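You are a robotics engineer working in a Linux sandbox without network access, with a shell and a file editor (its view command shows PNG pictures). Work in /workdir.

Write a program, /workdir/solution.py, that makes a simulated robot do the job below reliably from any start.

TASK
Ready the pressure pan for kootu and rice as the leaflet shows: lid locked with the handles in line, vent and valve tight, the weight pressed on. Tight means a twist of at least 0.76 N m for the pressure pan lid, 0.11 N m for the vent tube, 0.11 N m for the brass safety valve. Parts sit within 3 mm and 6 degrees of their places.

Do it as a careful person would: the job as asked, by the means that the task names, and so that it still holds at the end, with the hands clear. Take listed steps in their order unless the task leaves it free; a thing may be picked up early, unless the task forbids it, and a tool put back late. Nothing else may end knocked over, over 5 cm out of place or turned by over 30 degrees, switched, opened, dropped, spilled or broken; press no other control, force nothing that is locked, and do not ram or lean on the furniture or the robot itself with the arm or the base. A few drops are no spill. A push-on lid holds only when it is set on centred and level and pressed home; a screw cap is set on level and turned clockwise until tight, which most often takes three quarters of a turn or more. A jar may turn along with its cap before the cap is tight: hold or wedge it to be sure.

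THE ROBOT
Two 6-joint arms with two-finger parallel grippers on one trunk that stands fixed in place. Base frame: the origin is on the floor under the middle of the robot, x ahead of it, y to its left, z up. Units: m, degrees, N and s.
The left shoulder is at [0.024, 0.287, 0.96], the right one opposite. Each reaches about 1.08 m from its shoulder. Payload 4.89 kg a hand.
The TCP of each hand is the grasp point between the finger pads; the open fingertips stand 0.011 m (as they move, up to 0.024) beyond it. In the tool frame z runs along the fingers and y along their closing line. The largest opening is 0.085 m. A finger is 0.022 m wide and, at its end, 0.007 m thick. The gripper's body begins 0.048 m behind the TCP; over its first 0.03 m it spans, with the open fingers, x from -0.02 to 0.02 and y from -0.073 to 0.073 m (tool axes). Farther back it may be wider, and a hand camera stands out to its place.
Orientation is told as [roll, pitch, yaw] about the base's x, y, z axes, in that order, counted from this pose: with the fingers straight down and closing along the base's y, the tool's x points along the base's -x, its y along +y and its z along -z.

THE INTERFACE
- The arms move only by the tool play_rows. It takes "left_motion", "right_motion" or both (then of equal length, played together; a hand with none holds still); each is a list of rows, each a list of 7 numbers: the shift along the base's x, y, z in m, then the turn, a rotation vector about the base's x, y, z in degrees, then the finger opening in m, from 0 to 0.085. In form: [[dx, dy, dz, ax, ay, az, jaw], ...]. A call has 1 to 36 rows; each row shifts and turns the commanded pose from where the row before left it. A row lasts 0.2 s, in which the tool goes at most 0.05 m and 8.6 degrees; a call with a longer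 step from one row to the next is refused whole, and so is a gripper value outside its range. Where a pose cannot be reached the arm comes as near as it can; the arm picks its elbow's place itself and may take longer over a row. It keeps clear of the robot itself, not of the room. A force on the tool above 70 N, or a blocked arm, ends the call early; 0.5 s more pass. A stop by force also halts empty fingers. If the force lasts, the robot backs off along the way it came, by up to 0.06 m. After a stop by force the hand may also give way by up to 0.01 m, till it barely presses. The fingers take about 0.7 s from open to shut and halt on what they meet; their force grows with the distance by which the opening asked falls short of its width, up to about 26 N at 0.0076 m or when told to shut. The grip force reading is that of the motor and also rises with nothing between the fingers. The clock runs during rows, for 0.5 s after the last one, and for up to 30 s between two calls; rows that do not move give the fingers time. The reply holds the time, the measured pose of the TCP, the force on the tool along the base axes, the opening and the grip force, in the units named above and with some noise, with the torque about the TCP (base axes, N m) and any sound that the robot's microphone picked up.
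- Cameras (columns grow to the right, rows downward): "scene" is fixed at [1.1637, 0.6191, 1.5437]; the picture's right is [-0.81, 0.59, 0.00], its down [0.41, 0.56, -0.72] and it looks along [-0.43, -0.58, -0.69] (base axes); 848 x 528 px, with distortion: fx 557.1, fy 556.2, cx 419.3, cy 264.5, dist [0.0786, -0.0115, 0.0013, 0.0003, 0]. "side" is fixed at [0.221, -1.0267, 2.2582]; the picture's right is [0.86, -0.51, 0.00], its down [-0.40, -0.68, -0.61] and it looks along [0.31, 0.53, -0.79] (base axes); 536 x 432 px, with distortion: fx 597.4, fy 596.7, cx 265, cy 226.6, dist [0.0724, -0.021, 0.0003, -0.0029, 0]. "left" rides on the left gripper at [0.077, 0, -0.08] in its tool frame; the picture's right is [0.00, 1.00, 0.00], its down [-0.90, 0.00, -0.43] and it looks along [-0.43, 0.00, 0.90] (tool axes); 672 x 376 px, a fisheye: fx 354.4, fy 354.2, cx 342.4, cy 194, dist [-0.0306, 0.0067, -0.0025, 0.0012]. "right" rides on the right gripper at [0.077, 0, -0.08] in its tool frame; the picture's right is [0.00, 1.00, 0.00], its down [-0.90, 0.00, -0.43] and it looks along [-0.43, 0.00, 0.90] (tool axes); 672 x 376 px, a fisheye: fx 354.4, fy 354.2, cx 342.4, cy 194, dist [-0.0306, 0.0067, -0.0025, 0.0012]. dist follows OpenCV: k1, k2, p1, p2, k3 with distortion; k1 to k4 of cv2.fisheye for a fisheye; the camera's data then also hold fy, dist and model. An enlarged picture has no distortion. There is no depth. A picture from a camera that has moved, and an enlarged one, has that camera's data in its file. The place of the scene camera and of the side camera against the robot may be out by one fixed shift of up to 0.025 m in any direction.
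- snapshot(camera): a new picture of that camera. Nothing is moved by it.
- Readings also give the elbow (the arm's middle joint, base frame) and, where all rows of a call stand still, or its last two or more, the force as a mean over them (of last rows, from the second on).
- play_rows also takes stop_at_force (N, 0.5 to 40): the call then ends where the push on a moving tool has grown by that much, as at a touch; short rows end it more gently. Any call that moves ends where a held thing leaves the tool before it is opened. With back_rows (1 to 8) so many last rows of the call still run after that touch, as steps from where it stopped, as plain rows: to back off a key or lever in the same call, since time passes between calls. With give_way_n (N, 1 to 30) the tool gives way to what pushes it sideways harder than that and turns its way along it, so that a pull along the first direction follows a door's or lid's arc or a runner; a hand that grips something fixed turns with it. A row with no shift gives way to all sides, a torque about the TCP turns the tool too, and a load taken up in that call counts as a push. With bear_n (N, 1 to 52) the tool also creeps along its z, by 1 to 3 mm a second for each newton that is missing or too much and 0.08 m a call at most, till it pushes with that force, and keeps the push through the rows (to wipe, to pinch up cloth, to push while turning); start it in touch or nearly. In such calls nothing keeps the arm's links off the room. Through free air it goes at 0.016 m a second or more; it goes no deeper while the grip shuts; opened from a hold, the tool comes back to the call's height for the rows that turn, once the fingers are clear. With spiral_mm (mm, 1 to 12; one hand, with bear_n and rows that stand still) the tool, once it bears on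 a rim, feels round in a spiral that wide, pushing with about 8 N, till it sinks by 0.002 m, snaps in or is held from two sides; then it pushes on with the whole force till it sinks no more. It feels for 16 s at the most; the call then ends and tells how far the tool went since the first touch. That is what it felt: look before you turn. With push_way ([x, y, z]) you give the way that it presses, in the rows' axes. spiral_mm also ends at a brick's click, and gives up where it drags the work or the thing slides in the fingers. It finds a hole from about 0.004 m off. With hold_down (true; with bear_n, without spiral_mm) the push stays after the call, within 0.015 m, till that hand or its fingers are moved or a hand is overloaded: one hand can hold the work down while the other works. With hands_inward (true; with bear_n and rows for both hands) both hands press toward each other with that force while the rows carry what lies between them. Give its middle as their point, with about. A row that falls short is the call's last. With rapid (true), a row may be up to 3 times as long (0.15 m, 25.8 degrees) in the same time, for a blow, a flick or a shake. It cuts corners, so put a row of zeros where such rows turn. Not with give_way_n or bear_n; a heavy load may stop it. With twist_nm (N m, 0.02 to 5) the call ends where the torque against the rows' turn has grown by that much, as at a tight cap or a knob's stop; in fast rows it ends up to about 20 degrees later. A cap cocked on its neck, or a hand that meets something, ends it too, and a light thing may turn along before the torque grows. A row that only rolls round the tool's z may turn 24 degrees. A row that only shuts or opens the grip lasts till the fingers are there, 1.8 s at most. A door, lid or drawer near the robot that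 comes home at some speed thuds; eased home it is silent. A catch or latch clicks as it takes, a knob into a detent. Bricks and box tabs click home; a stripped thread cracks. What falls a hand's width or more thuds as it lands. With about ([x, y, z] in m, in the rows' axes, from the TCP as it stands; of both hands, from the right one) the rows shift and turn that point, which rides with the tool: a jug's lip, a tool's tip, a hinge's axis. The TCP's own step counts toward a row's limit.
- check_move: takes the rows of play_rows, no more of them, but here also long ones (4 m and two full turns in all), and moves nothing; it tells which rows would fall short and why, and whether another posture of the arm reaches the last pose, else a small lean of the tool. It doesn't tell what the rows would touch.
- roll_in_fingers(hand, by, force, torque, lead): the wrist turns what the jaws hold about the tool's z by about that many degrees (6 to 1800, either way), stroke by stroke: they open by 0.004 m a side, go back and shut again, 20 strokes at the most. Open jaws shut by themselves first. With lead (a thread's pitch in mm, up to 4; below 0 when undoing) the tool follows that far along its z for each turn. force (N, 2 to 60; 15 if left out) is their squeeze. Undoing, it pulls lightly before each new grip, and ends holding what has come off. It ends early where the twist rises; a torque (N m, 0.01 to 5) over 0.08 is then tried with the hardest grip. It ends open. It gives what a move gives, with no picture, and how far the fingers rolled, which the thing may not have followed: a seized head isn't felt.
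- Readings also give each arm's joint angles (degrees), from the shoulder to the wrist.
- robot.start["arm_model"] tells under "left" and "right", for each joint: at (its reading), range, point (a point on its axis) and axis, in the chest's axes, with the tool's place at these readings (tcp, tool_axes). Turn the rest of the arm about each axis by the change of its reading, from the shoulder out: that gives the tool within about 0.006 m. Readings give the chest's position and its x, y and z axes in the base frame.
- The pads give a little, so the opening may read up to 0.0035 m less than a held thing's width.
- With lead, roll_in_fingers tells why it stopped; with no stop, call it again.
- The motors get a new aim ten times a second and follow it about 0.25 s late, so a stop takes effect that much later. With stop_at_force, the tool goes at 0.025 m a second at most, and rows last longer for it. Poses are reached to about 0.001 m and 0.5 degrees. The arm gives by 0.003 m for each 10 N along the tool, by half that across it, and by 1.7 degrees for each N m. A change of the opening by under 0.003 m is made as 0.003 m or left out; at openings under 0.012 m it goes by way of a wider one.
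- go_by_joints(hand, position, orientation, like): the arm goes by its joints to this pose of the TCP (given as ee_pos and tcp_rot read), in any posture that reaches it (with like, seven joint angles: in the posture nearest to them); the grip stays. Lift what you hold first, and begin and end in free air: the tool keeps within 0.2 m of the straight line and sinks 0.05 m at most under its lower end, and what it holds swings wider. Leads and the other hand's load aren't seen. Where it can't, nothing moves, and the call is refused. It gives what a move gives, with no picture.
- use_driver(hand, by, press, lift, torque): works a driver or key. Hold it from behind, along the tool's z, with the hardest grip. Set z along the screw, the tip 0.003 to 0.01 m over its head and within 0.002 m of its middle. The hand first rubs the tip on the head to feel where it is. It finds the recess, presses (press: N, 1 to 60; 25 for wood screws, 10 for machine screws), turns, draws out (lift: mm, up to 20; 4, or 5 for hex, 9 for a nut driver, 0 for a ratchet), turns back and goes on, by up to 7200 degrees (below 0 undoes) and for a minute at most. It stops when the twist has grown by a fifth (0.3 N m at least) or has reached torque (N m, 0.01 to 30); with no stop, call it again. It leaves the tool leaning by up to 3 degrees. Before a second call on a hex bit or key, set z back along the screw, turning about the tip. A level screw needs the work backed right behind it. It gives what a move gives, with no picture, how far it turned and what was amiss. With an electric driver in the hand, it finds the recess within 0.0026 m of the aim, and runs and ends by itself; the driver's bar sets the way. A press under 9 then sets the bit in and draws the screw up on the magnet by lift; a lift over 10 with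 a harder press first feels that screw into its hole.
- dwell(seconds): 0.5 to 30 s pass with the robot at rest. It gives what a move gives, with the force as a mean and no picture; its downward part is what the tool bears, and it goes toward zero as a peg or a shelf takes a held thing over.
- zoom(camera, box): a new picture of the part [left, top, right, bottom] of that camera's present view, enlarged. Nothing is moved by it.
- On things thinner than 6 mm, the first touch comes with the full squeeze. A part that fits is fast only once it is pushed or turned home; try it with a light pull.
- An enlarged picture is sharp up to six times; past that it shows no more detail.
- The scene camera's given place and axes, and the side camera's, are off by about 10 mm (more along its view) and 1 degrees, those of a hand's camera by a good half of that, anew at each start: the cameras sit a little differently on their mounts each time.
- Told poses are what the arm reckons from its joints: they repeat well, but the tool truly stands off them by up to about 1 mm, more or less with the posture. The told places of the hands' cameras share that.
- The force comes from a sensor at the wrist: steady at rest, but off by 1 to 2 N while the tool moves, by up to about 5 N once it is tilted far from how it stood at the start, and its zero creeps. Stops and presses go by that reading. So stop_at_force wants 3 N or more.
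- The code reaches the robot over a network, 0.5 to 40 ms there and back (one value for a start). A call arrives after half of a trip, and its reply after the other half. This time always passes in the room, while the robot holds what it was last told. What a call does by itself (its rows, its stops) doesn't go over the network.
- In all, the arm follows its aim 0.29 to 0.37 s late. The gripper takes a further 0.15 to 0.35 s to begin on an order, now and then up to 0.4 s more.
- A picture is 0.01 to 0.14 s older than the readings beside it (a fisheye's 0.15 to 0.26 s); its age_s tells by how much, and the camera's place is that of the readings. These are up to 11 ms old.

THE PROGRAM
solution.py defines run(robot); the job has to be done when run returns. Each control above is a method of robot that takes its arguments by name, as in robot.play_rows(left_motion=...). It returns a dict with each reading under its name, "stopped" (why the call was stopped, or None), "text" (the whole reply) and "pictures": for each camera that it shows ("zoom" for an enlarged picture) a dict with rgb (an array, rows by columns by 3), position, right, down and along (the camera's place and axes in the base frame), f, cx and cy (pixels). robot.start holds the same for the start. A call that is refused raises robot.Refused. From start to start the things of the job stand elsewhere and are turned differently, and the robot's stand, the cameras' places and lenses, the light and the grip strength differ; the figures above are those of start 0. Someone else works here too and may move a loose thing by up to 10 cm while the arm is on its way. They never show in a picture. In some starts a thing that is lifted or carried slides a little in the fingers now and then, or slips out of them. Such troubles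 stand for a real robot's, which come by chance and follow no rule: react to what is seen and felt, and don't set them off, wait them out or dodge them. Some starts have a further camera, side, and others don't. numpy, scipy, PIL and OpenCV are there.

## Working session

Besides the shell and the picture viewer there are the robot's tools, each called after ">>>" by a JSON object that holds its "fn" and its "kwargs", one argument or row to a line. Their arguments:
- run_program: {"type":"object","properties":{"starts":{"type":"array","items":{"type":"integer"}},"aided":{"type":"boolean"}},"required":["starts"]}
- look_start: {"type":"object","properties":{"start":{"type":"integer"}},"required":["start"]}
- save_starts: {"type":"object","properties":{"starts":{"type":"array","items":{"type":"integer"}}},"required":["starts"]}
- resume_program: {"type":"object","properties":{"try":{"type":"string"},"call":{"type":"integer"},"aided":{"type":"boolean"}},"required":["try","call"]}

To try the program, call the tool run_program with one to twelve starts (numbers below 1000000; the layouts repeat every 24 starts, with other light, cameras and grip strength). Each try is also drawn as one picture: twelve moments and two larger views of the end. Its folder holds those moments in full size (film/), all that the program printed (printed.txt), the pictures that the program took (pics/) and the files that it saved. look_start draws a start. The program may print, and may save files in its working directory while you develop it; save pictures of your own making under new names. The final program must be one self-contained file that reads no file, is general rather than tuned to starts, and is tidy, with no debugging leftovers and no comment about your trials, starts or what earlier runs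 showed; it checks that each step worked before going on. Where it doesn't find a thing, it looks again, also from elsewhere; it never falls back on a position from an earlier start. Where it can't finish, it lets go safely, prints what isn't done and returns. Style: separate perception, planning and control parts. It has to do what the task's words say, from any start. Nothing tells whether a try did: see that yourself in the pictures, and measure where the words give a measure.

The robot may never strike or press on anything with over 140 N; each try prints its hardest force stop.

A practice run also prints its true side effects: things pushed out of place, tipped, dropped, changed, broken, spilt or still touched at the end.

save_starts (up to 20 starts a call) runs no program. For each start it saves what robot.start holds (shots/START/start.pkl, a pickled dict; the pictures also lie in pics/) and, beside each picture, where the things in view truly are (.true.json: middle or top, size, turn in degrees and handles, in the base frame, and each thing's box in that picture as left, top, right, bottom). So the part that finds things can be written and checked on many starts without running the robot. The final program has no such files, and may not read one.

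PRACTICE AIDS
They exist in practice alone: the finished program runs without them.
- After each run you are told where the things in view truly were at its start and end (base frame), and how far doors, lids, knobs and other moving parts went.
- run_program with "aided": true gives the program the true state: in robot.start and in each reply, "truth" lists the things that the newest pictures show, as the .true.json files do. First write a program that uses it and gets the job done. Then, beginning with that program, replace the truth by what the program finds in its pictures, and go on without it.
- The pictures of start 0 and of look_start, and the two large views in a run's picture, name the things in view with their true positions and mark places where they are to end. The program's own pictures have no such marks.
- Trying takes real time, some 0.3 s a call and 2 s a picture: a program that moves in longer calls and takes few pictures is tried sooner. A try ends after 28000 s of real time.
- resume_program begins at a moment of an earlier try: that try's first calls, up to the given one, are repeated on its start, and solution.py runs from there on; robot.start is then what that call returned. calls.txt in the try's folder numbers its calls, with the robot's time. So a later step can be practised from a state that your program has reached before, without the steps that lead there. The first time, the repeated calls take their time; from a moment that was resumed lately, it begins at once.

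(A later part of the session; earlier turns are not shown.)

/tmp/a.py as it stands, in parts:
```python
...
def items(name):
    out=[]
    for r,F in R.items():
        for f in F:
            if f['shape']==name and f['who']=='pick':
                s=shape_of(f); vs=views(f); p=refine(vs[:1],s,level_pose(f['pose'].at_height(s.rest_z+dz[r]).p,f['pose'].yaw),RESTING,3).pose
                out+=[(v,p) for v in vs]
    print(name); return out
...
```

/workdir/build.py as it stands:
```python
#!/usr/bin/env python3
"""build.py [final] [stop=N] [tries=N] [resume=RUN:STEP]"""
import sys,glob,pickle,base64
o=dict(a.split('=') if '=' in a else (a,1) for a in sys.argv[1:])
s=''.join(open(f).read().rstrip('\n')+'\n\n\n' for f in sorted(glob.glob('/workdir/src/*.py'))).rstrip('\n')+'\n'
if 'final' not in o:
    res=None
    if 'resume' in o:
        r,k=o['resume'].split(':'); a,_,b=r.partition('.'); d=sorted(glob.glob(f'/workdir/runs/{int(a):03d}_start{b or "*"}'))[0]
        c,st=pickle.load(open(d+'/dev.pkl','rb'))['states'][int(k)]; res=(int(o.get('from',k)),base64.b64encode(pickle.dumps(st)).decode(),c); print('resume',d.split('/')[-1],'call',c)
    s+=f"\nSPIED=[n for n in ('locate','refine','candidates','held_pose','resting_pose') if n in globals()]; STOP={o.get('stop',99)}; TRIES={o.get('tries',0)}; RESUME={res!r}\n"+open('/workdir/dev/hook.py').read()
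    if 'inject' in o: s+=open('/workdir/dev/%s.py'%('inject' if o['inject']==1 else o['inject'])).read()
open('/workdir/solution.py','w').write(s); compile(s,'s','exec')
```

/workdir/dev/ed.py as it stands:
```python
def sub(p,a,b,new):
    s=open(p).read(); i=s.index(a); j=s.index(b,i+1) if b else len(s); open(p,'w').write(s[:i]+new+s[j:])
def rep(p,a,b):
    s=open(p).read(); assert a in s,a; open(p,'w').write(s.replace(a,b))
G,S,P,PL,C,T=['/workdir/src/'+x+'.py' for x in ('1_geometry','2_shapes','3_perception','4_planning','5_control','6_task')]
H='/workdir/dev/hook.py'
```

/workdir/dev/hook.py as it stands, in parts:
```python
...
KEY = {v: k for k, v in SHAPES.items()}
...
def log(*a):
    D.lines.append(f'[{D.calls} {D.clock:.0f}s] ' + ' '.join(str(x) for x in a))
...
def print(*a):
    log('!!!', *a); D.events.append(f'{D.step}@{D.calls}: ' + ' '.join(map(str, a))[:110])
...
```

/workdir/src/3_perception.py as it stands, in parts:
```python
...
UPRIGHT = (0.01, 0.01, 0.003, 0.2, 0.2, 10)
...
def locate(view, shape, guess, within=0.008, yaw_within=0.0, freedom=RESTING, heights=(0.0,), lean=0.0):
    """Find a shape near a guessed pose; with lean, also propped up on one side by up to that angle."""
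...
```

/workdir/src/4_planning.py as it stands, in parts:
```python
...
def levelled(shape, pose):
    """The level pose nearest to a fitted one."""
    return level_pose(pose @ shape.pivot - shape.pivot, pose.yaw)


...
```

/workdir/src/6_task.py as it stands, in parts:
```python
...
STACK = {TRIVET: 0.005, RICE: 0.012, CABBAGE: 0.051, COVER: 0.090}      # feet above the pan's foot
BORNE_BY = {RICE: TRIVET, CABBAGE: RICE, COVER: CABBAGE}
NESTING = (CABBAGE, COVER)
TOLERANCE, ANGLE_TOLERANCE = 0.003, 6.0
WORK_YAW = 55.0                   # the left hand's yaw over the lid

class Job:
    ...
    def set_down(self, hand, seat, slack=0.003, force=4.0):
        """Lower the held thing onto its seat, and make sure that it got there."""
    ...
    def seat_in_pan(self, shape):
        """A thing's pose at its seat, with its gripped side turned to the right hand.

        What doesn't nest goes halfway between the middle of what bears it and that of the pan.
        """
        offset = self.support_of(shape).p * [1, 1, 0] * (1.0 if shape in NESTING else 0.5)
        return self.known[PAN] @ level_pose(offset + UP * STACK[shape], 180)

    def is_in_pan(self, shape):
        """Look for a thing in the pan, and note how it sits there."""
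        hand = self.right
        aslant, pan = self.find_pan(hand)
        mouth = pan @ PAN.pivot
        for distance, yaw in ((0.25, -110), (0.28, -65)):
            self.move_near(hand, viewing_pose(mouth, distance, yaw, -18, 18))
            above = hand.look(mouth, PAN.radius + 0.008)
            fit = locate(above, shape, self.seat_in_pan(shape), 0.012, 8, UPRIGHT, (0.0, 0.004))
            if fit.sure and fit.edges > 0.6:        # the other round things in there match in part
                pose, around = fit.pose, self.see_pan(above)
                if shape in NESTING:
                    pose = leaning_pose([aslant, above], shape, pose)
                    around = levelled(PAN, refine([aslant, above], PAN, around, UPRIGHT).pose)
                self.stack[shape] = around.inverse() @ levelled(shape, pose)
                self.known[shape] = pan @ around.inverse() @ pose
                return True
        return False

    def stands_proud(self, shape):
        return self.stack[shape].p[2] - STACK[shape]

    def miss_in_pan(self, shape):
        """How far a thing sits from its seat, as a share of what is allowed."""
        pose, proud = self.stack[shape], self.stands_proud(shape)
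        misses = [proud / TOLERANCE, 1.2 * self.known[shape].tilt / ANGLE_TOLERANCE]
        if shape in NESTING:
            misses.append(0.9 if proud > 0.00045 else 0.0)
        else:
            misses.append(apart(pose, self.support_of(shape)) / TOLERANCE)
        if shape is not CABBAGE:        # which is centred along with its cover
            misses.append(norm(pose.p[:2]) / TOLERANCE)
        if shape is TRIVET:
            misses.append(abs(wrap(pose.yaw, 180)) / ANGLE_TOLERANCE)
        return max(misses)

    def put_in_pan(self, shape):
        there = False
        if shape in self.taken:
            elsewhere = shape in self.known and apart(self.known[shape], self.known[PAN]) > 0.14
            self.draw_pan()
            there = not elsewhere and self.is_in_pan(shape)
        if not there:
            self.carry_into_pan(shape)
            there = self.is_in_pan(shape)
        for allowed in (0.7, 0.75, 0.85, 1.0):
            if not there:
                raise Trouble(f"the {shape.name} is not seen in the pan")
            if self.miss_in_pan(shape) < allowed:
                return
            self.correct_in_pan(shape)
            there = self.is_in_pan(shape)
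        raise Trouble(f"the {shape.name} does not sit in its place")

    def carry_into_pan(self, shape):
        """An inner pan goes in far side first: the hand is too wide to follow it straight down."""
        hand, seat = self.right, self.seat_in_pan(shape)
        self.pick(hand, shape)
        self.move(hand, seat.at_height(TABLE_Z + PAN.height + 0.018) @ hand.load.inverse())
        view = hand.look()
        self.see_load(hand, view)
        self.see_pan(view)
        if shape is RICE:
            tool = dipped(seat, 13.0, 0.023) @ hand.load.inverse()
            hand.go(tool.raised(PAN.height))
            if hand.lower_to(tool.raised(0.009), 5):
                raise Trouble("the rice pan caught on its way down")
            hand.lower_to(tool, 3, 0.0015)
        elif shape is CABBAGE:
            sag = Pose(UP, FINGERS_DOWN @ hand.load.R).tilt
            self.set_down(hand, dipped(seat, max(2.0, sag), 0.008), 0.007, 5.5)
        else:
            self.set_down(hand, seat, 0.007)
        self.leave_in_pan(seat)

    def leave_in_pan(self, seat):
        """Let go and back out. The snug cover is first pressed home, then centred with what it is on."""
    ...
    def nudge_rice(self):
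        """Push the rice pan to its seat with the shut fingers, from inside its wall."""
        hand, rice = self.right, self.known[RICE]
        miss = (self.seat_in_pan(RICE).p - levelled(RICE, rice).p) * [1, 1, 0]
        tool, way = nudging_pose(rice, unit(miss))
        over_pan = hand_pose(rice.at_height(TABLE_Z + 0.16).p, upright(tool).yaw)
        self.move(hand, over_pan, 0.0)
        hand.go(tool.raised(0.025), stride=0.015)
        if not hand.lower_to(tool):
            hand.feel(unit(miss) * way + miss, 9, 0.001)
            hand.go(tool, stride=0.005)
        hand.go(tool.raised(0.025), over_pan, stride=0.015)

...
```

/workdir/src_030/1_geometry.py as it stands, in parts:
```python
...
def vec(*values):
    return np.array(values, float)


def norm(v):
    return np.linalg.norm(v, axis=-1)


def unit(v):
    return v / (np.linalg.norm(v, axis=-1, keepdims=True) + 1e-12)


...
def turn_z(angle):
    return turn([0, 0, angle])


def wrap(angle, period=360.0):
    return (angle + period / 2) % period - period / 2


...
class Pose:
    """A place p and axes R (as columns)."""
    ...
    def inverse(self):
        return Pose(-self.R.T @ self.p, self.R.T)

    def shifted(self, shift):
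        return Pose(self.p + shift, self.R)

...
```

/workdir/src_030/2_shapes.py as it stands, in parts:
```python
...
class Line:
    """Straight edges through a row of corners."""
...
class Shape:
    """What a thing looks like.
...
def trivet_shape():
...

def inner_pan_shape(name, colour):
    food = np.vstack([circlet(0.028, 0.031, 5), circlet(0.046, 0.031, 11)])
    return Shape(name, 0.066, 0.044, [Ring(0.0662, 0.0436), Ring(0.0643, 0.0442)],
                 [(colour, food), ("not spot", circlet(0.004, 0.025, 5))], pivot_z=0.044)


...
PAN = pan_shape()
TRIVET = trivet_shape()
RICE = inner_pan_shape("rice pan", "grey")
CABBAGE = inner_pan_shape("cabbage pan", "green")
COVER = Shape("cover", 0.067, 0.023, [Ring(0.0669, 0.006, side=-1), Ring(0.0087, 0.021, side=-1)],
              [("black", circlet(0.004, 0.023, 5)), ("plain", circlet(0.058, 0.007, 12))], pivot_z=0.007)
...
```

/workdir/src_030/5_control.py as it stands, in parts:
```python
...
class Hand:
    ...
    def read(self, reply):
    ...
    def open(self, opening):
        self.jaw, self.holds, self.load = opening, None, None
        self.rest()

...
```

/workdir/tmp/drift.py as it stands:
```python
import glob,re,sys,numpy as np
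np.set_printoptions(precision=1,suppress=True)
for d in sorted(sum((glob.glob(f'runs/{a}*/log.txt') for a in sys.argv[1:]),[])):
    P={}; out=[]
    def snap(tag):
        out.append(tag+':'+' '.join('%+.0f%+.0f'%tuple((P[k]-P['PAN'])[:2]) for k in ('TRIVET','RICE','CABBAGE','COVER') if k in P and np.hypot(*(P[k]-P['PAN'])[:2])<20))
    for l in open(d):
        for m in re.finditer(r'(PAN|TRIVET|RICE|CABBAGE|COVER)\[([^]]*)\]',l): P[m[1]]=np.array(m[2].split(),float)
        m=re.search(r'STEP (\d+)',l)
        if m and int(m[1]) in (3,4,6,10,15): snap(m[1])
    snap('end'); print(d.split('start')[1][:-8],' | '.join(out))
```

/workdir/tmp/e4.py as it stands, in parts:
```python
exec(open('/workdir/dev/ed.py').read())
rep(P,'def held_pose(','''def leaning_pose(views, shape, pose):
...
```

```bash
cd /workdir && cat tmp/stk.py; python3 tmp/stk.py TRIVET 039; python3 tmp/stk.py RICE 039; cat dev/inject.py | head -30; ls dev
```

```text
import glob,re,sys,numpy as np
K=('TRIVET','RICE','CABBAGE','COVER'); Z=dict(TRIVET=745,RICE=752,CABBAGE=791,COVER=829.5); S=dict(TRIVET=5,RICE=12,CABBAGE=51,COVER=90)
B=dict(zip(K[1:],K)); f=lambda v:'%+.1f%+.1f'%tuple(v[:2]); g=lambda v:'%+.0f%+.0f'%tuple(v[:2])
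who=sys.argv[1]; n=0;m1=0
for d in sorted(sum((glob.glob(f'runs/{a}*/log.txt') for a in sys.argv[2:]),[])):
    P={};T={};E={};out=[];cur=None
    L=open(d).read().split('\n')
    for i,l in enumerate(L):
        for m in re.finditer(r'(PAN|TRIVET|RICE|CABBAGE|COVER)\[([^]]*)\] y(\S+) t(\S+)',l): P[m[1]]=np.array(m[2].split(),float);T[m[1]]=m[4]
        m=re.search(r'(locate|LEAN) (TRIVET|RICE|CABBAGE|COVER) (\d+_zoom )?\[([^]]*)\]( \[([^]]*)\])?',l)
        if m: cur=(m[2],np.array(m[4].split(),float),np.hypot(*np.array(m[6].split(),float)[:2]) if m[6] else 0)
        m=re.search(r'(locate|refine) PAN \S+ \[([^]]*)\].*err \[([^]]*)\]',l)
        if m and cur and (m[1]=='refine')==(cur[0] in K[2:]):
            pan=np.array(m[2].split(),float); P['PAN']=pan-np.array(m[3].split(),float)
            k=cur[0];E[k]=cur[1]-pan
            if k==who and k in P and B.get(k,'PAN') in P:
                b=B.get(k)
                out.append('e%s r%.1f z%+.1f t%.0f/T%s r%s z%+.0f t%s'%(f(E[k]),np.hypot(*(E[k]-E.get(b,0))[:2]),E[k][2]-S[k],cur[2],g(P[k]-P['PAN']),g(P[k]-P[b or 'PAN']),P[k][2]-Z[k],T[k]))
            cur=None
    if out: print(d[6:8]+'.'+d.split('start')[1][:-8],*out,sep=' | ')
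39.143 | e-33.4-217.4 r220.0 z-0.9 t0/T-1+0 r-1+0 z+124 t0 | e+1.2+0.6 r1.3 z+0.2 t0/T+0+1 r+0+1 z+0 t0
39.242 | e+18.0-240.8 r241.5 z-1.1 t0/T+0+0 r+0+0 z+125 t0 | e+1.2-0.2 r1.2 z+0.1 t0/T+2-1 r+2-1 z+0 t0
39.287 | e-31.4-217.2 r219.5 z-0.8 t0/T+0-1 r+0-1 z+124 t0 | e+1.7+1.2 r2.1 z+0.1 t0/T+2+1 r+2+1 z+0 t0
39.302 | e-61.6-206.3 r215.3 z-0.7 t0/T+0-0 r+0-0 z+125 t0 | e+1.4-0.2 r1.4 z+0.5 t0/T+2+0 r+2+0 z+0 t0
39.304 | e-25.7-239.9 r241.3 z-1.3 t0/T+0-1 r+0-1 z+123 t0 | e+2.0+0.3 r2.0 z+1.0 t0/T+1+0 r+1+0 z+0 t0
39.305 | e-91.7-236.7 r253.8 z-1.0 t0/T-1-1 r-1-1 z+125 t0 | e+1.1-0.5 r1.2 z-0.1 t0/T+0+1 r+0+1 z+0 t0
39.308 | e-79.5-214.3 r228.6 z-0.6 t0/T-1+1 r-1+1 z+124 t0 | e+1.1+1.0 r1.5 z+0.1 t0/T+0+1 r+0+1 z+0 t0
39.309 | e-37.4-261.7 r264.4 z-0.8 t0/T+0-2 r+0-2 z+124 t0 | e+1.4+0.1 r1.4 z+0.3 t0/T+1+0 r+1+0 z+0 t0
39.310 | e-13.0-259.0 r259.3 z-1.2 t0/T-2-1 r-2-1 z+125 t0 | e+1.3+0.0 r1.3 z+0.3 t0/T+1+0 r+1+0 z+0 t0
39.60 | e-76.8-216.5 r229.7 z-1.2 t0/T+0-1 r+0-1 z+124 t1 | e+2.0+0.8 r2.2 z+0.4 t0/T+1+0 r+1+0 z+0 t0 | e-0.6-0.2 r0.6 z+0.4 t0/T-2-1 r-2-1 z+0 t0
39.143 | e+0.2-1.6 r2.4 z-0.1 t0/T+0-2 r+0-2 z+0 t0 | e+0.8+1.0 r0.6 z-0.1 t0/T+0+1 r+0+1 z+0 t0 | e+1.1+0.9 r0.3 z-0.1 t0/T+1+1 r+1+0 z+0 t0
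39.242 | e+0.5-1.0 r1.1 z+0.0 t0/T+0-2 r-1-1 z+0 t0
39.287 | e+0.1+0.2 r1.9 z-0.1 t0/T+0+0 r-1-1 z+0 t0 | e+3.0+0.7 r1.4 z-0.4 t0/T+3+0 r+2-1 z+0 t0 | e+1.4+0.5 r0.8 z-0.4 t0/T+1+0 r+0-1 z+0 t0
39.302 | e+1.6-2.8 r2.6 z-0.6 t0/T+1-2 r+0-2 z+0 t0 | e+0.8+1.0 r1.3 z-1.1 t0/T+0+2 r-1+2 z+0 t0 | e+0.8+1.1 r1.4 z-1.1 t0/T+2+2 r+0+2 z+0 t0
39.304 | e+1.2-1.4 r1.9 z+0.3 t0/T+1-2 r+0-2 z+0 t0
39.305 | e+0.0-2.0 r1.9 z+0.0 t0/T+0-1 r+0-2 z+0 t0 | e-0.5-0.2 r1.6 z+0.0 t0/T+0-0 r-1-1 z+0 t0
39.308 | e+1.0+1.6 r0.6 z-0.8 t0/T+0+2 r+0+2 z+0 t0 | e+1.0+1.9 r0.9 z-0.9 t0/T+0+2 r+0+2 z+0 t0 | e+0.6+1.0 r0.5 z-0.8 t0/T+0+1 r+0+1 z+0 t0
39.309 | e+0.9-1.4 r1.6 z-0.4 t0/T+0-2 r+0-2 z+0 t0
39.310 | e+0.2+2.3 r2.5 z-0.7 t0/T-1+2 r-1+3 z+0 t0 | e+0.6-0.3 r0.8 z-0.3 t0/T+0-1 r+0+0 z+0 t0
39.60 | e-0.9-3.0 r2.8 z-0.7 t0/T-2-3 r+0-2 z+0 t0 | e+0.2+0.9 r1.4 z-0.5 t0/T-1+0 r+1+1 z+0 t0 | e+0.2+0.8 r1.3 z-0.7 t0/T-1+0 r+1+1 z+0 t0

# ---------------------------------------------------------------- DEV: own misplacements, to try the corrections
_pick, _lock = Job.pick, Job.lock_lid
class I: done = set()
def pick(self, h, shape):
    k = int(self.known[PAN].p[0] > .8)
    shift = {LID: [(0, .07), (0.03, 0)], RED_WASHER: [(.03, 0), (-.005, .034)], BLACK_WASHER: [(.03, 0), (.028, .02)]}.get(shape)
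    if shift and shape not in I.done:
        I.done.add(shape); _pick(self, h, shape)
        h.go(h.pose.shifted([*shift[k], 0]))
        h.lower_to(h.pose.p[2] - (0.015 if shape.small else 0.026), 4, 0.002); s = Slip(shape, h.pose @ h.load); h.open(GRIPS[shape].opening)
        raise s
    _pick(self, h, shape)
def lock_lid(self):
    if 'l' not in I.done:
        I.done.add('l'); self.turn_lid(38)
    _lock(self)
Job.pick, Job.lock_lid = pick, lock_lid
base.py
cal1.py
cal2.py
calL.npy
calR.npy
ed.py
exp.py
held.py
hook.py
inj2.py
inj3.py
inject.py
margins.py
moved.py
off.py
refit.py
rz.py
st.py
st2.py
st3.py
st4.py
st5.py
st6.py
t1.py
tab.py
vw.py
x1.py
x2.py
x3.py
x4.py
x5.py
x6.py
x7.py
x_depth.py
```

```bash
cd /workdir && python3 tmp/stk.py TRIVET 032 035 036 039 | python3 -c "
import sys,re,numpy as np
E=[];T=[]
for l in sys.stdin:
    for p in l.split('|')[1:]:
        m=re.match(r' e([+-][\d.]+)([+-][\d.]+) r([\d.]+).*/T([+-]\d+)([+-]\d+)',p)
        if m and float(m[3])<8:
            E.append([float(m[1]),float(m[2])]);T.append([float(m[4]),float(m[5])]);break
E=np.array(E);T=np.array(T);print(len(E),E.mean(0),E.std(0),T.mean(0),T.std(0),np.median(E,0))
"; python3 tmp/stk.py RICE 035 036 039 | python3 -c "
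import sys,re,numpy as np
E=[];T=[]
for l in sys.stdin:
    for p in l.split('|')[1:]:
        m=re.match(r' e([+-][\d.]+)([+-][\d.]+) r([\d.]+).*/T([+-]\d+)([+-]\d+)',p)
        if m and float(m[3])<8:
            E.append([float(m[1]),float(m[2])]);T.append([float(m[4]),float(m[5])]);break
E=np.array(E);T=np.array(T);print(len(E),E.mean(0),E.std(0),T.mean(0),T.std(0),np.median(E,0))
"
```

```text
42 [1.16666667 0.25714286] [0.62589618 0.59727271] [0.88095238 0.14285714] [0.85083659 0.77371794] [1.2 0.3]
30 [ 0.52666667 -0.3       ] [0.64958106 1.96078216] [ 0.03333333 -0.63333333] [0.79512403 2.0080394 ] [ 0.5 -0.8]
```

```bash
cd /workdir && cp -r src src_039 && cat > tmp/e1.py <<'EOF'
exec(open('/workdir/dev/ed.py').read())
rep(S,'''def inner_pan_shape(name, colour):''','''def trivet_tops_shape():
    """The tops of the trivet's two lifting strips, which still show when something stands on it."""
    corners = vec((0.069, -0.011), (0.0747, -0.011), (0.0747, 0.011), (0.069, 0.011))
    edges = [Line([(side * x, y, 0.0965) for x, y in corners], 0.0012) for side in (1, -1)]
    return Shape("trivet", 0.079, 0.100, edges, marks=TRIVET.marks, period=180, pivot_z=0.100)


def inner_pan_shape(name, colour):''')
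rep(S,'''TRIVET = trivet_shape()
''','''TRIVET = trivet_shape()
TRIVET_TOPS = trivet_tops_shape()
''')
rep(T,'''                self.stack[shape] = around.inverse() @ levelled(shape, pose)
                self.known[shape] = pan @ around.inverse() @ pose
                return True
        return False
''','''                self.stack[shape] = around.inverse() @ levelled(shape, pose)
                self.known[shape] = pan @ around.inverse() @ pose
                if shape is RICE:                   # which may have dragged the trivet along
                    tops = locate(above, TRIVET_TOPS, self.seat_in_pan(TRIVET), 0.006, 6, UPRIGHT)
                    if tops.edges > 0.5:
                        self.stack[TRIVET] = around.inverse() @ levelled(TRIVET_TOPS, tops.pose)
                return True
        return False
''')
rep(T,'''        if shape is TRIVET:
            misses.append(abs(wrap(pose.yaw, 180)) / ANGLE_TOLERANCE)
        return max(misses)
''','''        if shape is TRIVET:
            misses.append(abs(wrap(pose.yaw, 180)) / ANGLE_TOLERANCE)
        if shape is RICE:
            misses.append(0.9 * norm(self.stack[TRIVET].p[:2]) / TOLERANCE)
        return max(misses)
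''')
rep(T,'''        """Push the rice pan to its seat with the shut fingers, from inside its wall."""
        hand, rice = self.right, self.known[RICE]
        miss = (self.seat_in_pan(RICE).p - levelled(RICE, rice).p) * [1, 1, 0]
''','''        """Push the rice pan to its seat with the shut fingers, from inside its wall.

        If the trivet is off the middle, the rice pan is first pushed beyond its play, to drag it there.
        """
        hand, rice, goal = self.right, self.known[RICE], self.seat_in_pan(RICE).p
        trivet = self.stack[TRIVET].p * [1, 1, 0]
        if norm(trivet) > 0.0021:
            goal = self.known[PAN] @ (-unit(trivet) * RICE_PLAY)
        miss = (goal - levelled(RICE, rice).p) * [1, 1, 0]
''')
rep(T,'''NESTING = (CABBAGE, COVER)
''','''NESTING = (CABBAGE, COVER)
RICE_PLAY = 0.0022                # how far the rice pan slides on the trivet before it takes it along
''')
rep(T,'''        else:
            self.set_down(hand, seat, 0.007)
        self.leave_in_pan(seat)
''','''        elif shape is TRIVET:           # let go of, it settles a little away from the gripped strip
            self.set_down(hand, seat @ Pose([-0.0009, 0, 0]), 0.007)
        else:
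            self.set_down(hand, seat, 0.007)
        self.leave_in_pan(seat)
''')
EOF
python3 tmp/e1.py; sed -n 1,60p src/1_geometry.py
```

```text
"""Ready the pressure pan as its leaflet shows.

The trivet, the rice pan, the cabbage pan and the cover go in; the lid is set on and turned home;
then come the red washer, the vent tube, the black washer, the safety valve and the weight.

Parts of this file: geometry, the shapes of the things, perception, planning, control, the job.
Units: m, degrees, N, s.
"""
from collections import Counter
from contextlib import suppress
from functools import cached_property

import cv2
import numpy as np
from scipy.optimize import least_squares
from scipy.spatial.transform import Rotation


class Trouble(Exception):
    """A step did not come out as it should."""


class Slip(Trouble):
    """A held thing has left the fingers at that pose."""

    def __init__(self, shape, pose):
        super().__init__(f"the {shape.name} slipped out of the fingers")
        self.shape, self.pose = shape, pose


# ======================================================================================
# Geometry
# ======================================================================================

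UP = np.array([0.0, 0.0, 1.0])
FINGERS_DOWN = np.diag([-1.0, 1.0, -1.0])


def vec(*values):
    return np.array(values, float)


def norm(v):
    return np.linalg.norm(v, axis=-1)


def unit(v):
    return v / (np.linalg.norm(v, axis=-1, keepdims=True) + 1e-12)


def turn(rotation_vector):
    return Rotation.from_rotvec(rotation_vector, degrees=True).as_matrix()


def turn_vector(matrix):
    return Rotation.from_matrix(matrix).as_rotvec(degrees=True)


def turn_z(angle):
    return turn([0, 0, angle])
```

```bash
cd /workdir && python3 - <<'EOF'
exec(open('/workdir/dev/ed.py').read())
rep(T,"for allowed in (0.7, 0.75, 0.85, 1.0):","for allowed in (0.7, 0.75, 0.8, 0.85, 1.0):")
EOF
cat > dev/inj4.py <<'EOF'

# ---------------------------------------------------------------- DEV: trivet set off the middle on purpose
_sd, _miss = Job.set_down, Job.miss_in_pan
def set_down(self, hand, seat, *a):
    if hand.holds is TRIVET:
        k = int(self.known[PAN].p[1] * 1e4) % 360
        seat = seat.shifted(turn_z(k) @ vec(0.0032, 0, 0))
    _sd(self, hand, seat, *a)
def miss_in_pan(self, shape):
    log('   STACK', {KEY[k]: v.p * 1000 for k, v in self.stack.items()}, _miss(self, shape))
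    return 0 if shape is TRIVET else _miss(self, shape)
Job.set_down, Job.miss_in_pan = set_down, miss_in_pan
EOF
./build.py stop=6 inject=inj4
```

```text
(no output)
```

>>> {"fn": "run_program", "kwargs": {
  "starts": [242,287,302,304,305,60],
  "aided": true
}}

```text
start 242: the program ran to its end; ended at 319 s after 142 calls; force stops 0; side effects: none; picture: runs/040_start242/film.png
truly, at the start (base frame, m): pressure pan middle [0.85, -0.104, 0.796], turned 179.0 degrees; lifting trivet middle [0.763, -0.316, 0.794], turned -90.0 degrees; rice pan middle [0.753, -0.514, 0.766], turned -90.0 degrees; cabbage pan middle [0.936, -0.334, 0.766], turned -90.0 degrees; flat pan cover middle [0.926, -0.514, 0.755], turned -90.0 degrees; red washer middle [0.745, 0.365, 0.754], turned -92.0 degrees; black washer middle [0.741, 0.225, 0.754], turned -92.0 degrees; pressure pan lid middle [0.901, 0.221, 0.769], turned -92.0 degrees; vent tube middle [0.743, 0.295, 0.765], turned -92.0 degrees; brass safety valve middle [0.739, 0.155, 0.752], turned -92.0 degrees; small whistle weight middle [0.737, 0.085, 0.767], turned -92.0 degrees; teal tray middle [0.841, -0.414, 0.746], turned -90.0 degrees
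truly, at the end (base frame, m): pressure pan middle [0.678, -0.072, 0.796], turned 178.0 degrees; lifting trivet middle [0.745, -0.074, 0.795], turned -2.0 degrees; rice pan middle [0.746, -0.074, 0.774], turned -93.0 degrees; cabbage pan middle [0.746, -0.074, 0.813], turned -92.0 degrees; flat pan cover middle [0.745, -0.075, 0.841], turned -92.0 degrees; red washer middle [0.745, 0.365, 0.754], turned -92.0 degrees; black washer middle [0.741, 0.225, 0.754], turned -92.0 degrees; pressure pan lid middle [0.901, 0.221, 0.769], turned -92.0 degrees; vent tube middle [0.743, 0.295, 0.765], turned -92.0 degrees; brass safety valve middle [0.739, 0.155, 0.752], turned -92.0 degrees; small whistle weight middle [0.737, 0.085, 0.767], turned -92.0 degrees; teal tray middle [0.841, -0.414, 0.746], turned -90.0 degrees; teal tray middle [0.851, 0.222, 0.748], turned -92.0 degrees
 | calls 142 pics 43 421s

start 287: the program ran to its end; ended at 308 s after 137 calls; force stops 0; side effects: none; picture: runs/040_start287/film.png
truly, at the start (base frame, m): pressure pan middle [0.862, 0.05, 0.796], turned -180.0 degrees; lifting trivet middle [0.774, -0.172, 0.794], turned -89.0 degrees; rice pan middle [0.766, -0.37, 0.766], turned -89.0 degrees; cabbage pan middle [0.947, -0.188, 0.766], turned -89.0 degrees; flat pan cover middle [0.939, -0.368, 0.755], turned -89.0 degrees; red washer middle [0.734, 0.497, 0.754], turned -88.0 degrees; black washer middle [0.738, 0.357, 0.754], turned -88.0 degrees; pressure pan lid middle [0.898, 0.362, 0.769], turned -88.0 degrees; vent tube middle [0.736, 0.427, 0.765], turned -88.0 degrees; brass safety valve middle [0.74, 0.287, 0.752], turned -88.0 degrees; small whistle weight middle [0.742, 0.217, 0.767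], turned -88.0 degrees; teal tray middle [0.848, 0.36, 0.748], turned -88.0 degrees; teal tray middle [0.853, -0.269, 0.746], turned -89.0 degrees
truly, at the end (base frame, m): pressure pan middle [0.738, 0.046, 0.796], turned 180.0 degrees; lifting trivet middle [0.805, 0.046, 0.795], turned -1.0 degrees; rice pan middle [0.805, 0.047, 0.774], turned -91.0 degrees; cabbage pan middle [0.804, 0.046, 0.813], turned -76.0 degrees; flat pan cover middle [0.804, 0.046, 0.841], turned -90.0 degrees; red washer middle [0.734, 0.497, 0.754], turned -88.0 degrees; black washer middle [0.738, 0.357, 0.754], turned -88.0 degrees; pressure pan lid middle [0.898, 0.362, 0.769], turned -88.0 degrees; vent tube middle [0.736, 0.427, 0.765], turned -88.0 degrees; brass safety valve middle [0.74, 0.287, 0.752], turned -88.0 degrees; small whistle weight middle [0.742, 0.217, 0.767], turned -88.0 degrees; teal tray middle [0.853, -0.269, 0.746], turned -89.0 degrees; leaflet middle [1.169, 0.046, 0.873], turned -85.0 degrees; teal tray middle [0.848, 0.36, 0.748], turned -88.0 degrees
 | calls 137 pics 40 418s

start 302: the program ran to its end; ended at 338 s after 152 calls; force stops 0; side effects: none; picture: runs/040_start302/film.png
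truly, at the start (base frame, m): pressure pan middle [0.805, 0.102, 0.796], turned 177.0 degrees; lifting trivet middle [0.719, -0.12, 0.794], turned -92.0 degrees; rice pan middle [0.702, -0.318, 0.766], turned -92.0 degrees; cabbage pan middle [0.891, -0.145, 0.766], turned -92.0 degrees; flat pan cover middle [0.874, -0.324, 0.755], turned -92.0 degrees; red washer middle [0.694, 0.578, 0.754], turned -93.0 degrees; black washer middle [0.687, 0.438, 0.754], turned -93.0 degrees; pressure pan lid middle [0.847, 0.431, 0.769], turned -93.0 degrees; vent tube middle [0.69, 0.508, 0.765], turned -93.0 degrees; brass safety valve middle [0.684, 0.368, 0.752], turned -93.0 degrees; small whistle weight middle [0.68, 0.298, 0.767], turned -93.0 degrees; teal tray middle [0.797, 0.433, 0.748], turned -93.0 degrees
truly, at the end (base frame, m): pressure pan middle [0.715, 0.088, 0.796], turned 177.0 degrees; lifting trivet middle [0.782, 0.084, 0.795], turned 176.0 degrees; rice pan middle [0.781, 0.085, 0.774], turned -97.0 degrees; cabbage pan middle [0.781, 0.087, 0.813], turned -96.0 degrees; flat pan cover middle [0.782, 0.085, 0.841], turned -96.0 degrees; red washer middle [0.694, 0.578, 0.754], turned -93.0 degrees; black washer middle [0.687, 0.438, 0.754], turned -93.0 degrees; pressure pan lid middle [0.847, 0.431, 0.769], turned -93.0 degrees; vent tube middle [0.69, 0.508, 0.765], turned -93.0 degrees; brass safety valve middle [0.684, 0.368, 0.752], turned -93.0 degrees; small whistle weight middle [0.68, 0.298, 0.767], turned -93.0 degrees; teal tray middle [0.793, -0.221, 0.746], turned -92.0 degrees; leaflet middle [1.123, 0.095, 0.873], turned -94.0 degrees
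4@101: Trouble: the cabbage pan caught on its way down. | calls 152 pics 42 457s

start 304: the program ran to its end; ended at 338 s after 144 calls; force stops 0; side effects: none; picture: runs/040_start304/film.png
truly, at the start (base frame, m): pressure pan middle [0.85, 0.001, 0.796], turned -179.0 degrees; lifting trivet middle [0.772, -0.22, 0.794], turned -89.0 degrees; rice pan middle [0.766, -0.418, 0.766], turned -89.0 degrees; cabbage pan middle [0.945, -0.234, 0.766], turned -89.0 degrees; flat pan cover middle [0.939, -0.414, 0.755], turned -89.0 degrees; red washer middle [0.737, 0.455, 0.754], turned -90.0 degrees; black washer middle [0.737, 0.315, 0.754], turned -90.0 degrees; pressure pan lid middle [0.897, 0.316, 0.769], turned -90.0 degrees; vent tube middle [0.737, 0.385, 0.765], turned -90.0 degrees; brass safety valve middle [0.737, 0.245, 0.752], turned -90.0 degrees; small whistle weight middle [0.737, 0.175, 0.767], turned -90.0 degrees
truly, at the end (base frame, m): pressure pan middle [0.731, 0.021, 0.796], turned -179.0 degrees; lifting trivet middle [0.797, 0.021, 0.795], turned 0.0 degrees; rice pan middle [0.797, 0.023, 0.774], turned -89.0 degrees; cabbage pan middle [0.798, 0.024, 0.813], turned -89.0 degrees; flat pan cover middle [0.797, 0.022, 0.841], turned -88.0 degrees; red washer middle [0.737, 0.455, 0.754], turned -90.0 degrees; black washer middle [0.737, 0.315, 0.754], turned -90.0 degrees; pressure pan lid middle [0.897, 0.316, 0.769], turned -90.0 degrees; vent tube middle [0.737, 0.385, 0.765], turned -90.0 degrees; brass safety valve middle [0.737, 0.245, 0.752], turned -90.0 degrees; small whistle weight middle [0.737, 0.175, 0.767], turned -90.0 degrees; teal tray middle [0.852, -0.316, 0.746], turned -89.0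 degrees; leaflet middle [1.175, -0.023, 0.873], turned -92.0 degrees; teal tray middle [0.847, 0.315, 0.748], turned -90.0 degrees
 | calls 144 pics 40 443s

start 305: the program ran to its end; ended at 297 s after 130 calls; force stops 0; side effects: none; picture: runs/040_start305/film.png
truly, at the start (base frame, m): pressure pan middle [0.799, 0.044, 0.796], turned -177.0 degrees; lifting trivet middle [0.714, -0.189, 0.794], turned -87.0 degrees; rice pan middle [0.715, -0.387, 0.766], turned -87.0 degrees; cabbage pan middle [0.888, -0.198, 0.766], turned -87.0 degrees; flat pan cover middle [0.887, -0.378, 0.755], turned -87.0 degrees; red washer middle [0.688, 0.502, 0.754], turned -88.0 degrees; black washer middle [0.693, 0.362, 0.754], turned -88.0 degrees; pressure pan lid middle [0.853, 0.368, 0.769], turned -88.0 degrees; vent tube middle [0.691, 0.432, 0.765], turned -88.0 degrees; brass safety valve middle [0.695, 0.292, 0.752], turned -88.0 degrees; small whistle weight middle [0.698, 0.222, 0.767], turned -88.0 degrees; teal tray middle [0.803, 0.366, 0.748], turned -88.0 degrees
truly, at the end (base frame, m): pressure pan middle [0.74, 0.045, 0.796], turned -178.0 degrees; lifting trivet middle [0.807, 0.048, 0.795], turned 2.0 degrees; rice pan middle [0.807, 0.048, 0.774], turned -85.0 degrees; cabbage pan middle [0.807, 0.048, 0.813], turned -84.0 degrees; flat pan cover middle [0.807, 0.048, 0.841], turned -85.0 degrees; red washer middle [0.688, 0.502, 0.754], turned -88.0 degrees; black washer middle [0.693, 0.362, 0.754], turned -88.0 degrees; pressure pan lid middle [0.853, 0.368, 0.769], turned -88.0 degrees; vent tube middle [0.691, 0.432, 0.765], turned -88.0 degrees; brass safety valve middle [0.695, 0.292, 0.752], turned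 -88.0 degrees; small whistle weight middle [0.698, 0.222, 0.767], turned -88.0 degrees; leaflet middle [1.119, 0.027, 0.873], turned -89.0 degrees; teal tray middle [0.797, -0.283, 0.746], turned -87.0 degrees; teal tray middle [0.803, 0.366, 0.748], turned -88.0 degrees
 | calls 130 pics 37 395s

start 60: the program ran to its end; ended at 394 s after 175 calls; force stops 0; side effects: none; picture: runs/040_start60/film.png
truly, at the start (base frame, m): pressure pan middle [0.806, 0.11, 0.796], turned 179.0 degrees; lifting trivet middle [0.707, -0.133, 0.794], turned -90.0 degrees; rice pan middle [0.698, -0.331, 0.766], turned -90.0 degrees; cabbage pan middle [0.88, -0.15, 0.766], turned -90.0 degrees; flat pan cover middle [0.871, -0.33, 0.755], turned -90.0 degrees; red washer middle [0.688, 0.564, 0.754], turned -91.0 degrees; black washer middle [0.686, 0.424, 0.754], turned -91.0 degrees; pressure pan lid middle [0.846, 0.422, 0.769], turned -91.0 degrees; vent tube middle [0.687, 0.494, 0.765], turned -91.0 degrees; brass safety valve middle [0.685, 0.354, 0.752], turned -91.0 degrees; small whistle weight middle [0.684, 0.284, 0.767], turned -91.0 degrees; teal tray middle [0.796, 0.422, 0.748], turned -91.0 degrees
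truly, at the end (base frame, m): pressure pan middle [0.714, 0.086, 0.796], turned 180.0 degrees; lifting trivet middle [0.782, 0.085, 0.795], turned 0.0 degrees; rice pan middle [0.782, 0.086, 0.774], turned -91.0 degrees; cabbage pan middle [0.781, 0.086, 0.813], turned -90.0 degrees; flat pan cover middle [0.781, 0.085, 0.841], turned -86.0 degrees; red washer middle [0.688, 0.564, 0.754], turned -91.0 degrees; black washer middle [0.686, 0.424, 0.754], turned -91.0 degrees; pressure pan lid middle [0.846, 0.422, 0.769], turned -91.0 degrees; vent tube middle [0.687, 0.494, 0.765], turned -91.0 degrees; brass safety valve middle [0.685, 0.354, 0.752], turned -91.0 degrees; small whistle weight middle [0.684, 0.284, 0.767], turned -91.0 degrees; teal tray middle [0.786, -0.231, 0.746], turned -90.0 degrees; leaflet middle [1.122, 0.081, 0.873], turned -80.0 degrees
4@113: Trouble: the cabbage pan has slid in the fingers. | calls 175 pics 49 523s
```

```bash
cd /workdir && python3 tmp/drift.py 040; for d in runs/040*; do echo $d; grep -h STACK $d/log.txt | sed -e "s/array//g; s/[(),']//g; s/  */ /g" | cut -c1-190; done
```

```text
242 3:+2-2 | 4:+0+0 +1-1 | end:+0+0 +1+0 +1+0 +0-1
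287 3:-1+3 | 4:-1+0 -1+0 | end:+0+0 +0+1 -1+0 -1+0
302 3:-2+4 | 4:+0-0 -0+0 | end:+0-0 -0+0 -0+2 +0+0
304 3:-1-3 | 4:-1-1 -1-0 | end:-1-1 -1+1 +0+2 -1-0
305 3:-2+3 | 4:+0+1 +0+1 | end:+0+1 +0+1 +0+1 +0+1
60 3:-2+3 | 4:+0+0 +1+1 | end:+1-1 +1+0 +0+0 +0-1
runs/040_start242
[55 127s] STACK {TRIVET: [-2.6 1.6 4.7]} 1.0241927731458718
[78 180s] STACK {TRIVET: [-2.4 1.2 5.7] RICE: [-1.5 2.1 12. ]} 0.8521980967965582
[88 206s] STACK {TRIVET: [-0.4 -0.1 5.6] RICE: [ 2.3 -1. 11.6]} 0.9453220324373592
[98 231s] STACK {TRIVET: [-0.4 -0.2 5.6] RICE: [-0.9 0.1 11.8]} 0.29153734740932313
[117 271s] STACK {TRIVET: [-0.4 -0.2 5.6] RICE: [-0.9 0.1 11.8] CABBAGE: [-0.4 0. 50.6]} 0.011034175537641034
[142 319s] STACK {TRIVET: [-0.4 -0.2 5.6] RICE: [-0.9 0.1 11.8] CABBAGE: [-0.4 0. 50.6] COVER: [ 0.1 0.6 90.1]} 0.1951388587138768
runs/040_start287
[53 124s] STACK {TRIVET: [ 0.2 -3.9 5.1]} 1.2956882015713647
[76 174s] STACK {TRIVET: [ 0.3 -4.2 5.4] RICE: [ 0.2 -5.3 11.1]} 1.7648587355259038
[86 200s] STACK {TRIVET: [-0.2 -0.6 5.4] RICE: [-0.6 1.9 11.7]} 0.8582393176778808
[96 225s] STACK {TRIVET: [-0.2 -0.6 5.4] RICE: [-0.2 -0.7 11.5]} 0.24207643569658222
[116 266s] STACK {TRIVET: [-0.2 -0.6 5.4] RICE: [-0.2 -0.7 11.5] CABBAGE: [-0.7 -2.6 50.4]} 0.013283776906459143
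[137 308s] STACK {TRIVET: [-0.2 -0.6 5.4] RICE: [-0.2 -0.7 11.5] CABBAGE: [-0.7 -2.6 50.4] COVER: [-0.2 -0.4 89.7]} 0.15199141803996474
runs/040_start302
[51 115s] STACK {TRIVET: [ 1.3 -3. 5.4]} 1.1054161961887592
[70 160s] STACK {TRIVET: [ 1.5 -2.9 5.4] RICE: [ 1.3 -2.2 11.4]} 0.9885415970099999
[80 185s] STACK {TRIVET: [-0.6 0.6 5.2] RICE: [-1.7 2.9 11.2]} 1.1109090064223475
[90 210s] STACK {TRIVET: [-0.5 0.5 5.5] RICE: [ 0.8 -1. 13.7]} 0.6696728198980317
[131 298s] STACK {TRIVET: [-0.5 0.5 5.5] RICE: [ 0.8 -1. 13.7] CABBAGE: [ 0.5 -1.8 50.3]} 0.015953054849644616
[152 338s] STACK {TRIVET: [-0.5 0.5 5.5] RICE: [ 0.8 -1. 13.7] CABBAGE: [ 0.5 -1.8 50.3] COVER: [-0.5 -0.8 89.6]} 0.3191214164126955
runs/040_start304
[53 126s] STACK {TRIVET: [0.5 2.1 4.5]} 0.7243991262677522
[72 170s] STACK {TRIVET: [0.4 2.3 4.1] RICE: [ 0.6 1.3 12.1]} 0.709050273231221
[82 199s] STACK {TRIVET: [-0.3 0.4 4.3] RICE: [-0.5 -2.8 12. ]} 1.0930107195421792
[92 229s] STACK {TRIVET: [0.2 0.3 6. ] RICE: [ 0. -0.3 12.4]} 0.21527763678695253
[111 270s] STACK {TRIVET: [0.2 0.3 6. ] RICE: [ 0. -0.3 12.4] CABBAGE: [-0.6 -2.1 50.6]} 0.008081928572511606
[132 312s] STACK {TRIVET: [0.2 0.3 6. ] RICE: [ 0. -0.3 12.4] CABBAGE: [-0.6 -2.1 50.6] COVER: [-0.8 -3.7 89.6]} 1.2794267639440673
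[144 338s] STACK {TRIVET: [0.2 0.3 6. ] RICE: [ 0. -0.3 12.4] CABBAGE: [-0.6 -2.1 50.6] COVER: [-0.3 -0.7 89.7]} 0.2486028943112157
runs/040_start305
[51 118s] STACK {TRIVET: [ 1. -2.6 4.7]} 0.9321637185328957
[70 162s] STACK {TRIVET: [ 1.1 -3. 5.6] RICE: [ 2.1 -2.5 11.8]} 1.0954941113293968
[80 188s] STACK {TRIVET: [-0.5 -0.8 5.5] RICE: [-1. 1.9 11.8]} 0.891651207168691
[90 213s] STACK {TRIVET: [-0.5 -0.8 5.5] RICE: [-0.3 -0.4 11.8]} 0.2908189657372113
[109 256s] STACK {TRIVET: [-0.5 -0.8 5.5] RICE: [-0.3 -0.4 11.8] CABBAGE: [ 0.1 -0.2 50.6]} 0.02032965498151992
[130 297s] STACK {TRIVET: [-0.5 -0.8 5.5] RICE: [-0.3 -0.4 11.8] CABBAGE: [ 0.1 -0.2 50.6] COVER: [-0.4 -1. 89.8]} 0.3450815207398633
runs/040_start60
[55 122s] STACK {TRIVET: [ 1.4 -3.3 5.4]} 1.18416629336362
[74 165s] STACK {TRIVET: [ 1. -3.4 3.7] RICE: [ 1.4 -1.5 12.5]} 1.0542750689943101
[84 191s] STACK {TRIVET: [-0.7 -0.1 3.8] RICE: [-1. 2.3 12.8]} 0.8249302032521055
[94 215s] STACK {TRIVET: [-0.7 -0.7 3.9] RICE: [-0.1 1.7 15. ]} 1.0051503779999413
[104 244s] STACK {TRIVET: [-0.7 0.1 3.8] RICE: [-0.7 -0.6 11.7]} 0.32470272866368693
[154 352s] STACK {TRIVET: [-0.7 0.1 3.8] RICE: [-0.7 -0.6 11.7] CABBAGE: [-0.9 -1.7 50.9]} 0.3346747393252834
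[175 394s] STACK {TRIVET: [-0.7 0.1 3.8] RICE: [-0.7 -0.6 11.7] CABBAGE: [-0.9 -1.7 50.9] COVER: [ 0.2 0.1 90.2]} 0.07105808797981972
```

```bash
cd /workdir && python3 - <<'EOF'
exec(open('/workdir/dev/ed.py').read())
rep(T,'''        misses = [proud / TOLERANCE, 1.2 * self.known[shape].tilt / ANGLE_TOLERANCE]
        if shape in NESTING:
            misses.append(0.9 if proud > 0.00045 else 0.0)
        else:
''','''        rides = proud > (0.00045 if shape in NESTING else 0.0013)
        misses = [proud / TOLERANCE, 1.2 * self.known[shape].tilt / ANGLE_TOLERANCE, 0.9 * rides]
        if shape not in NESTING:
''')
EOF
./build.py
```

```text
(no output)
```

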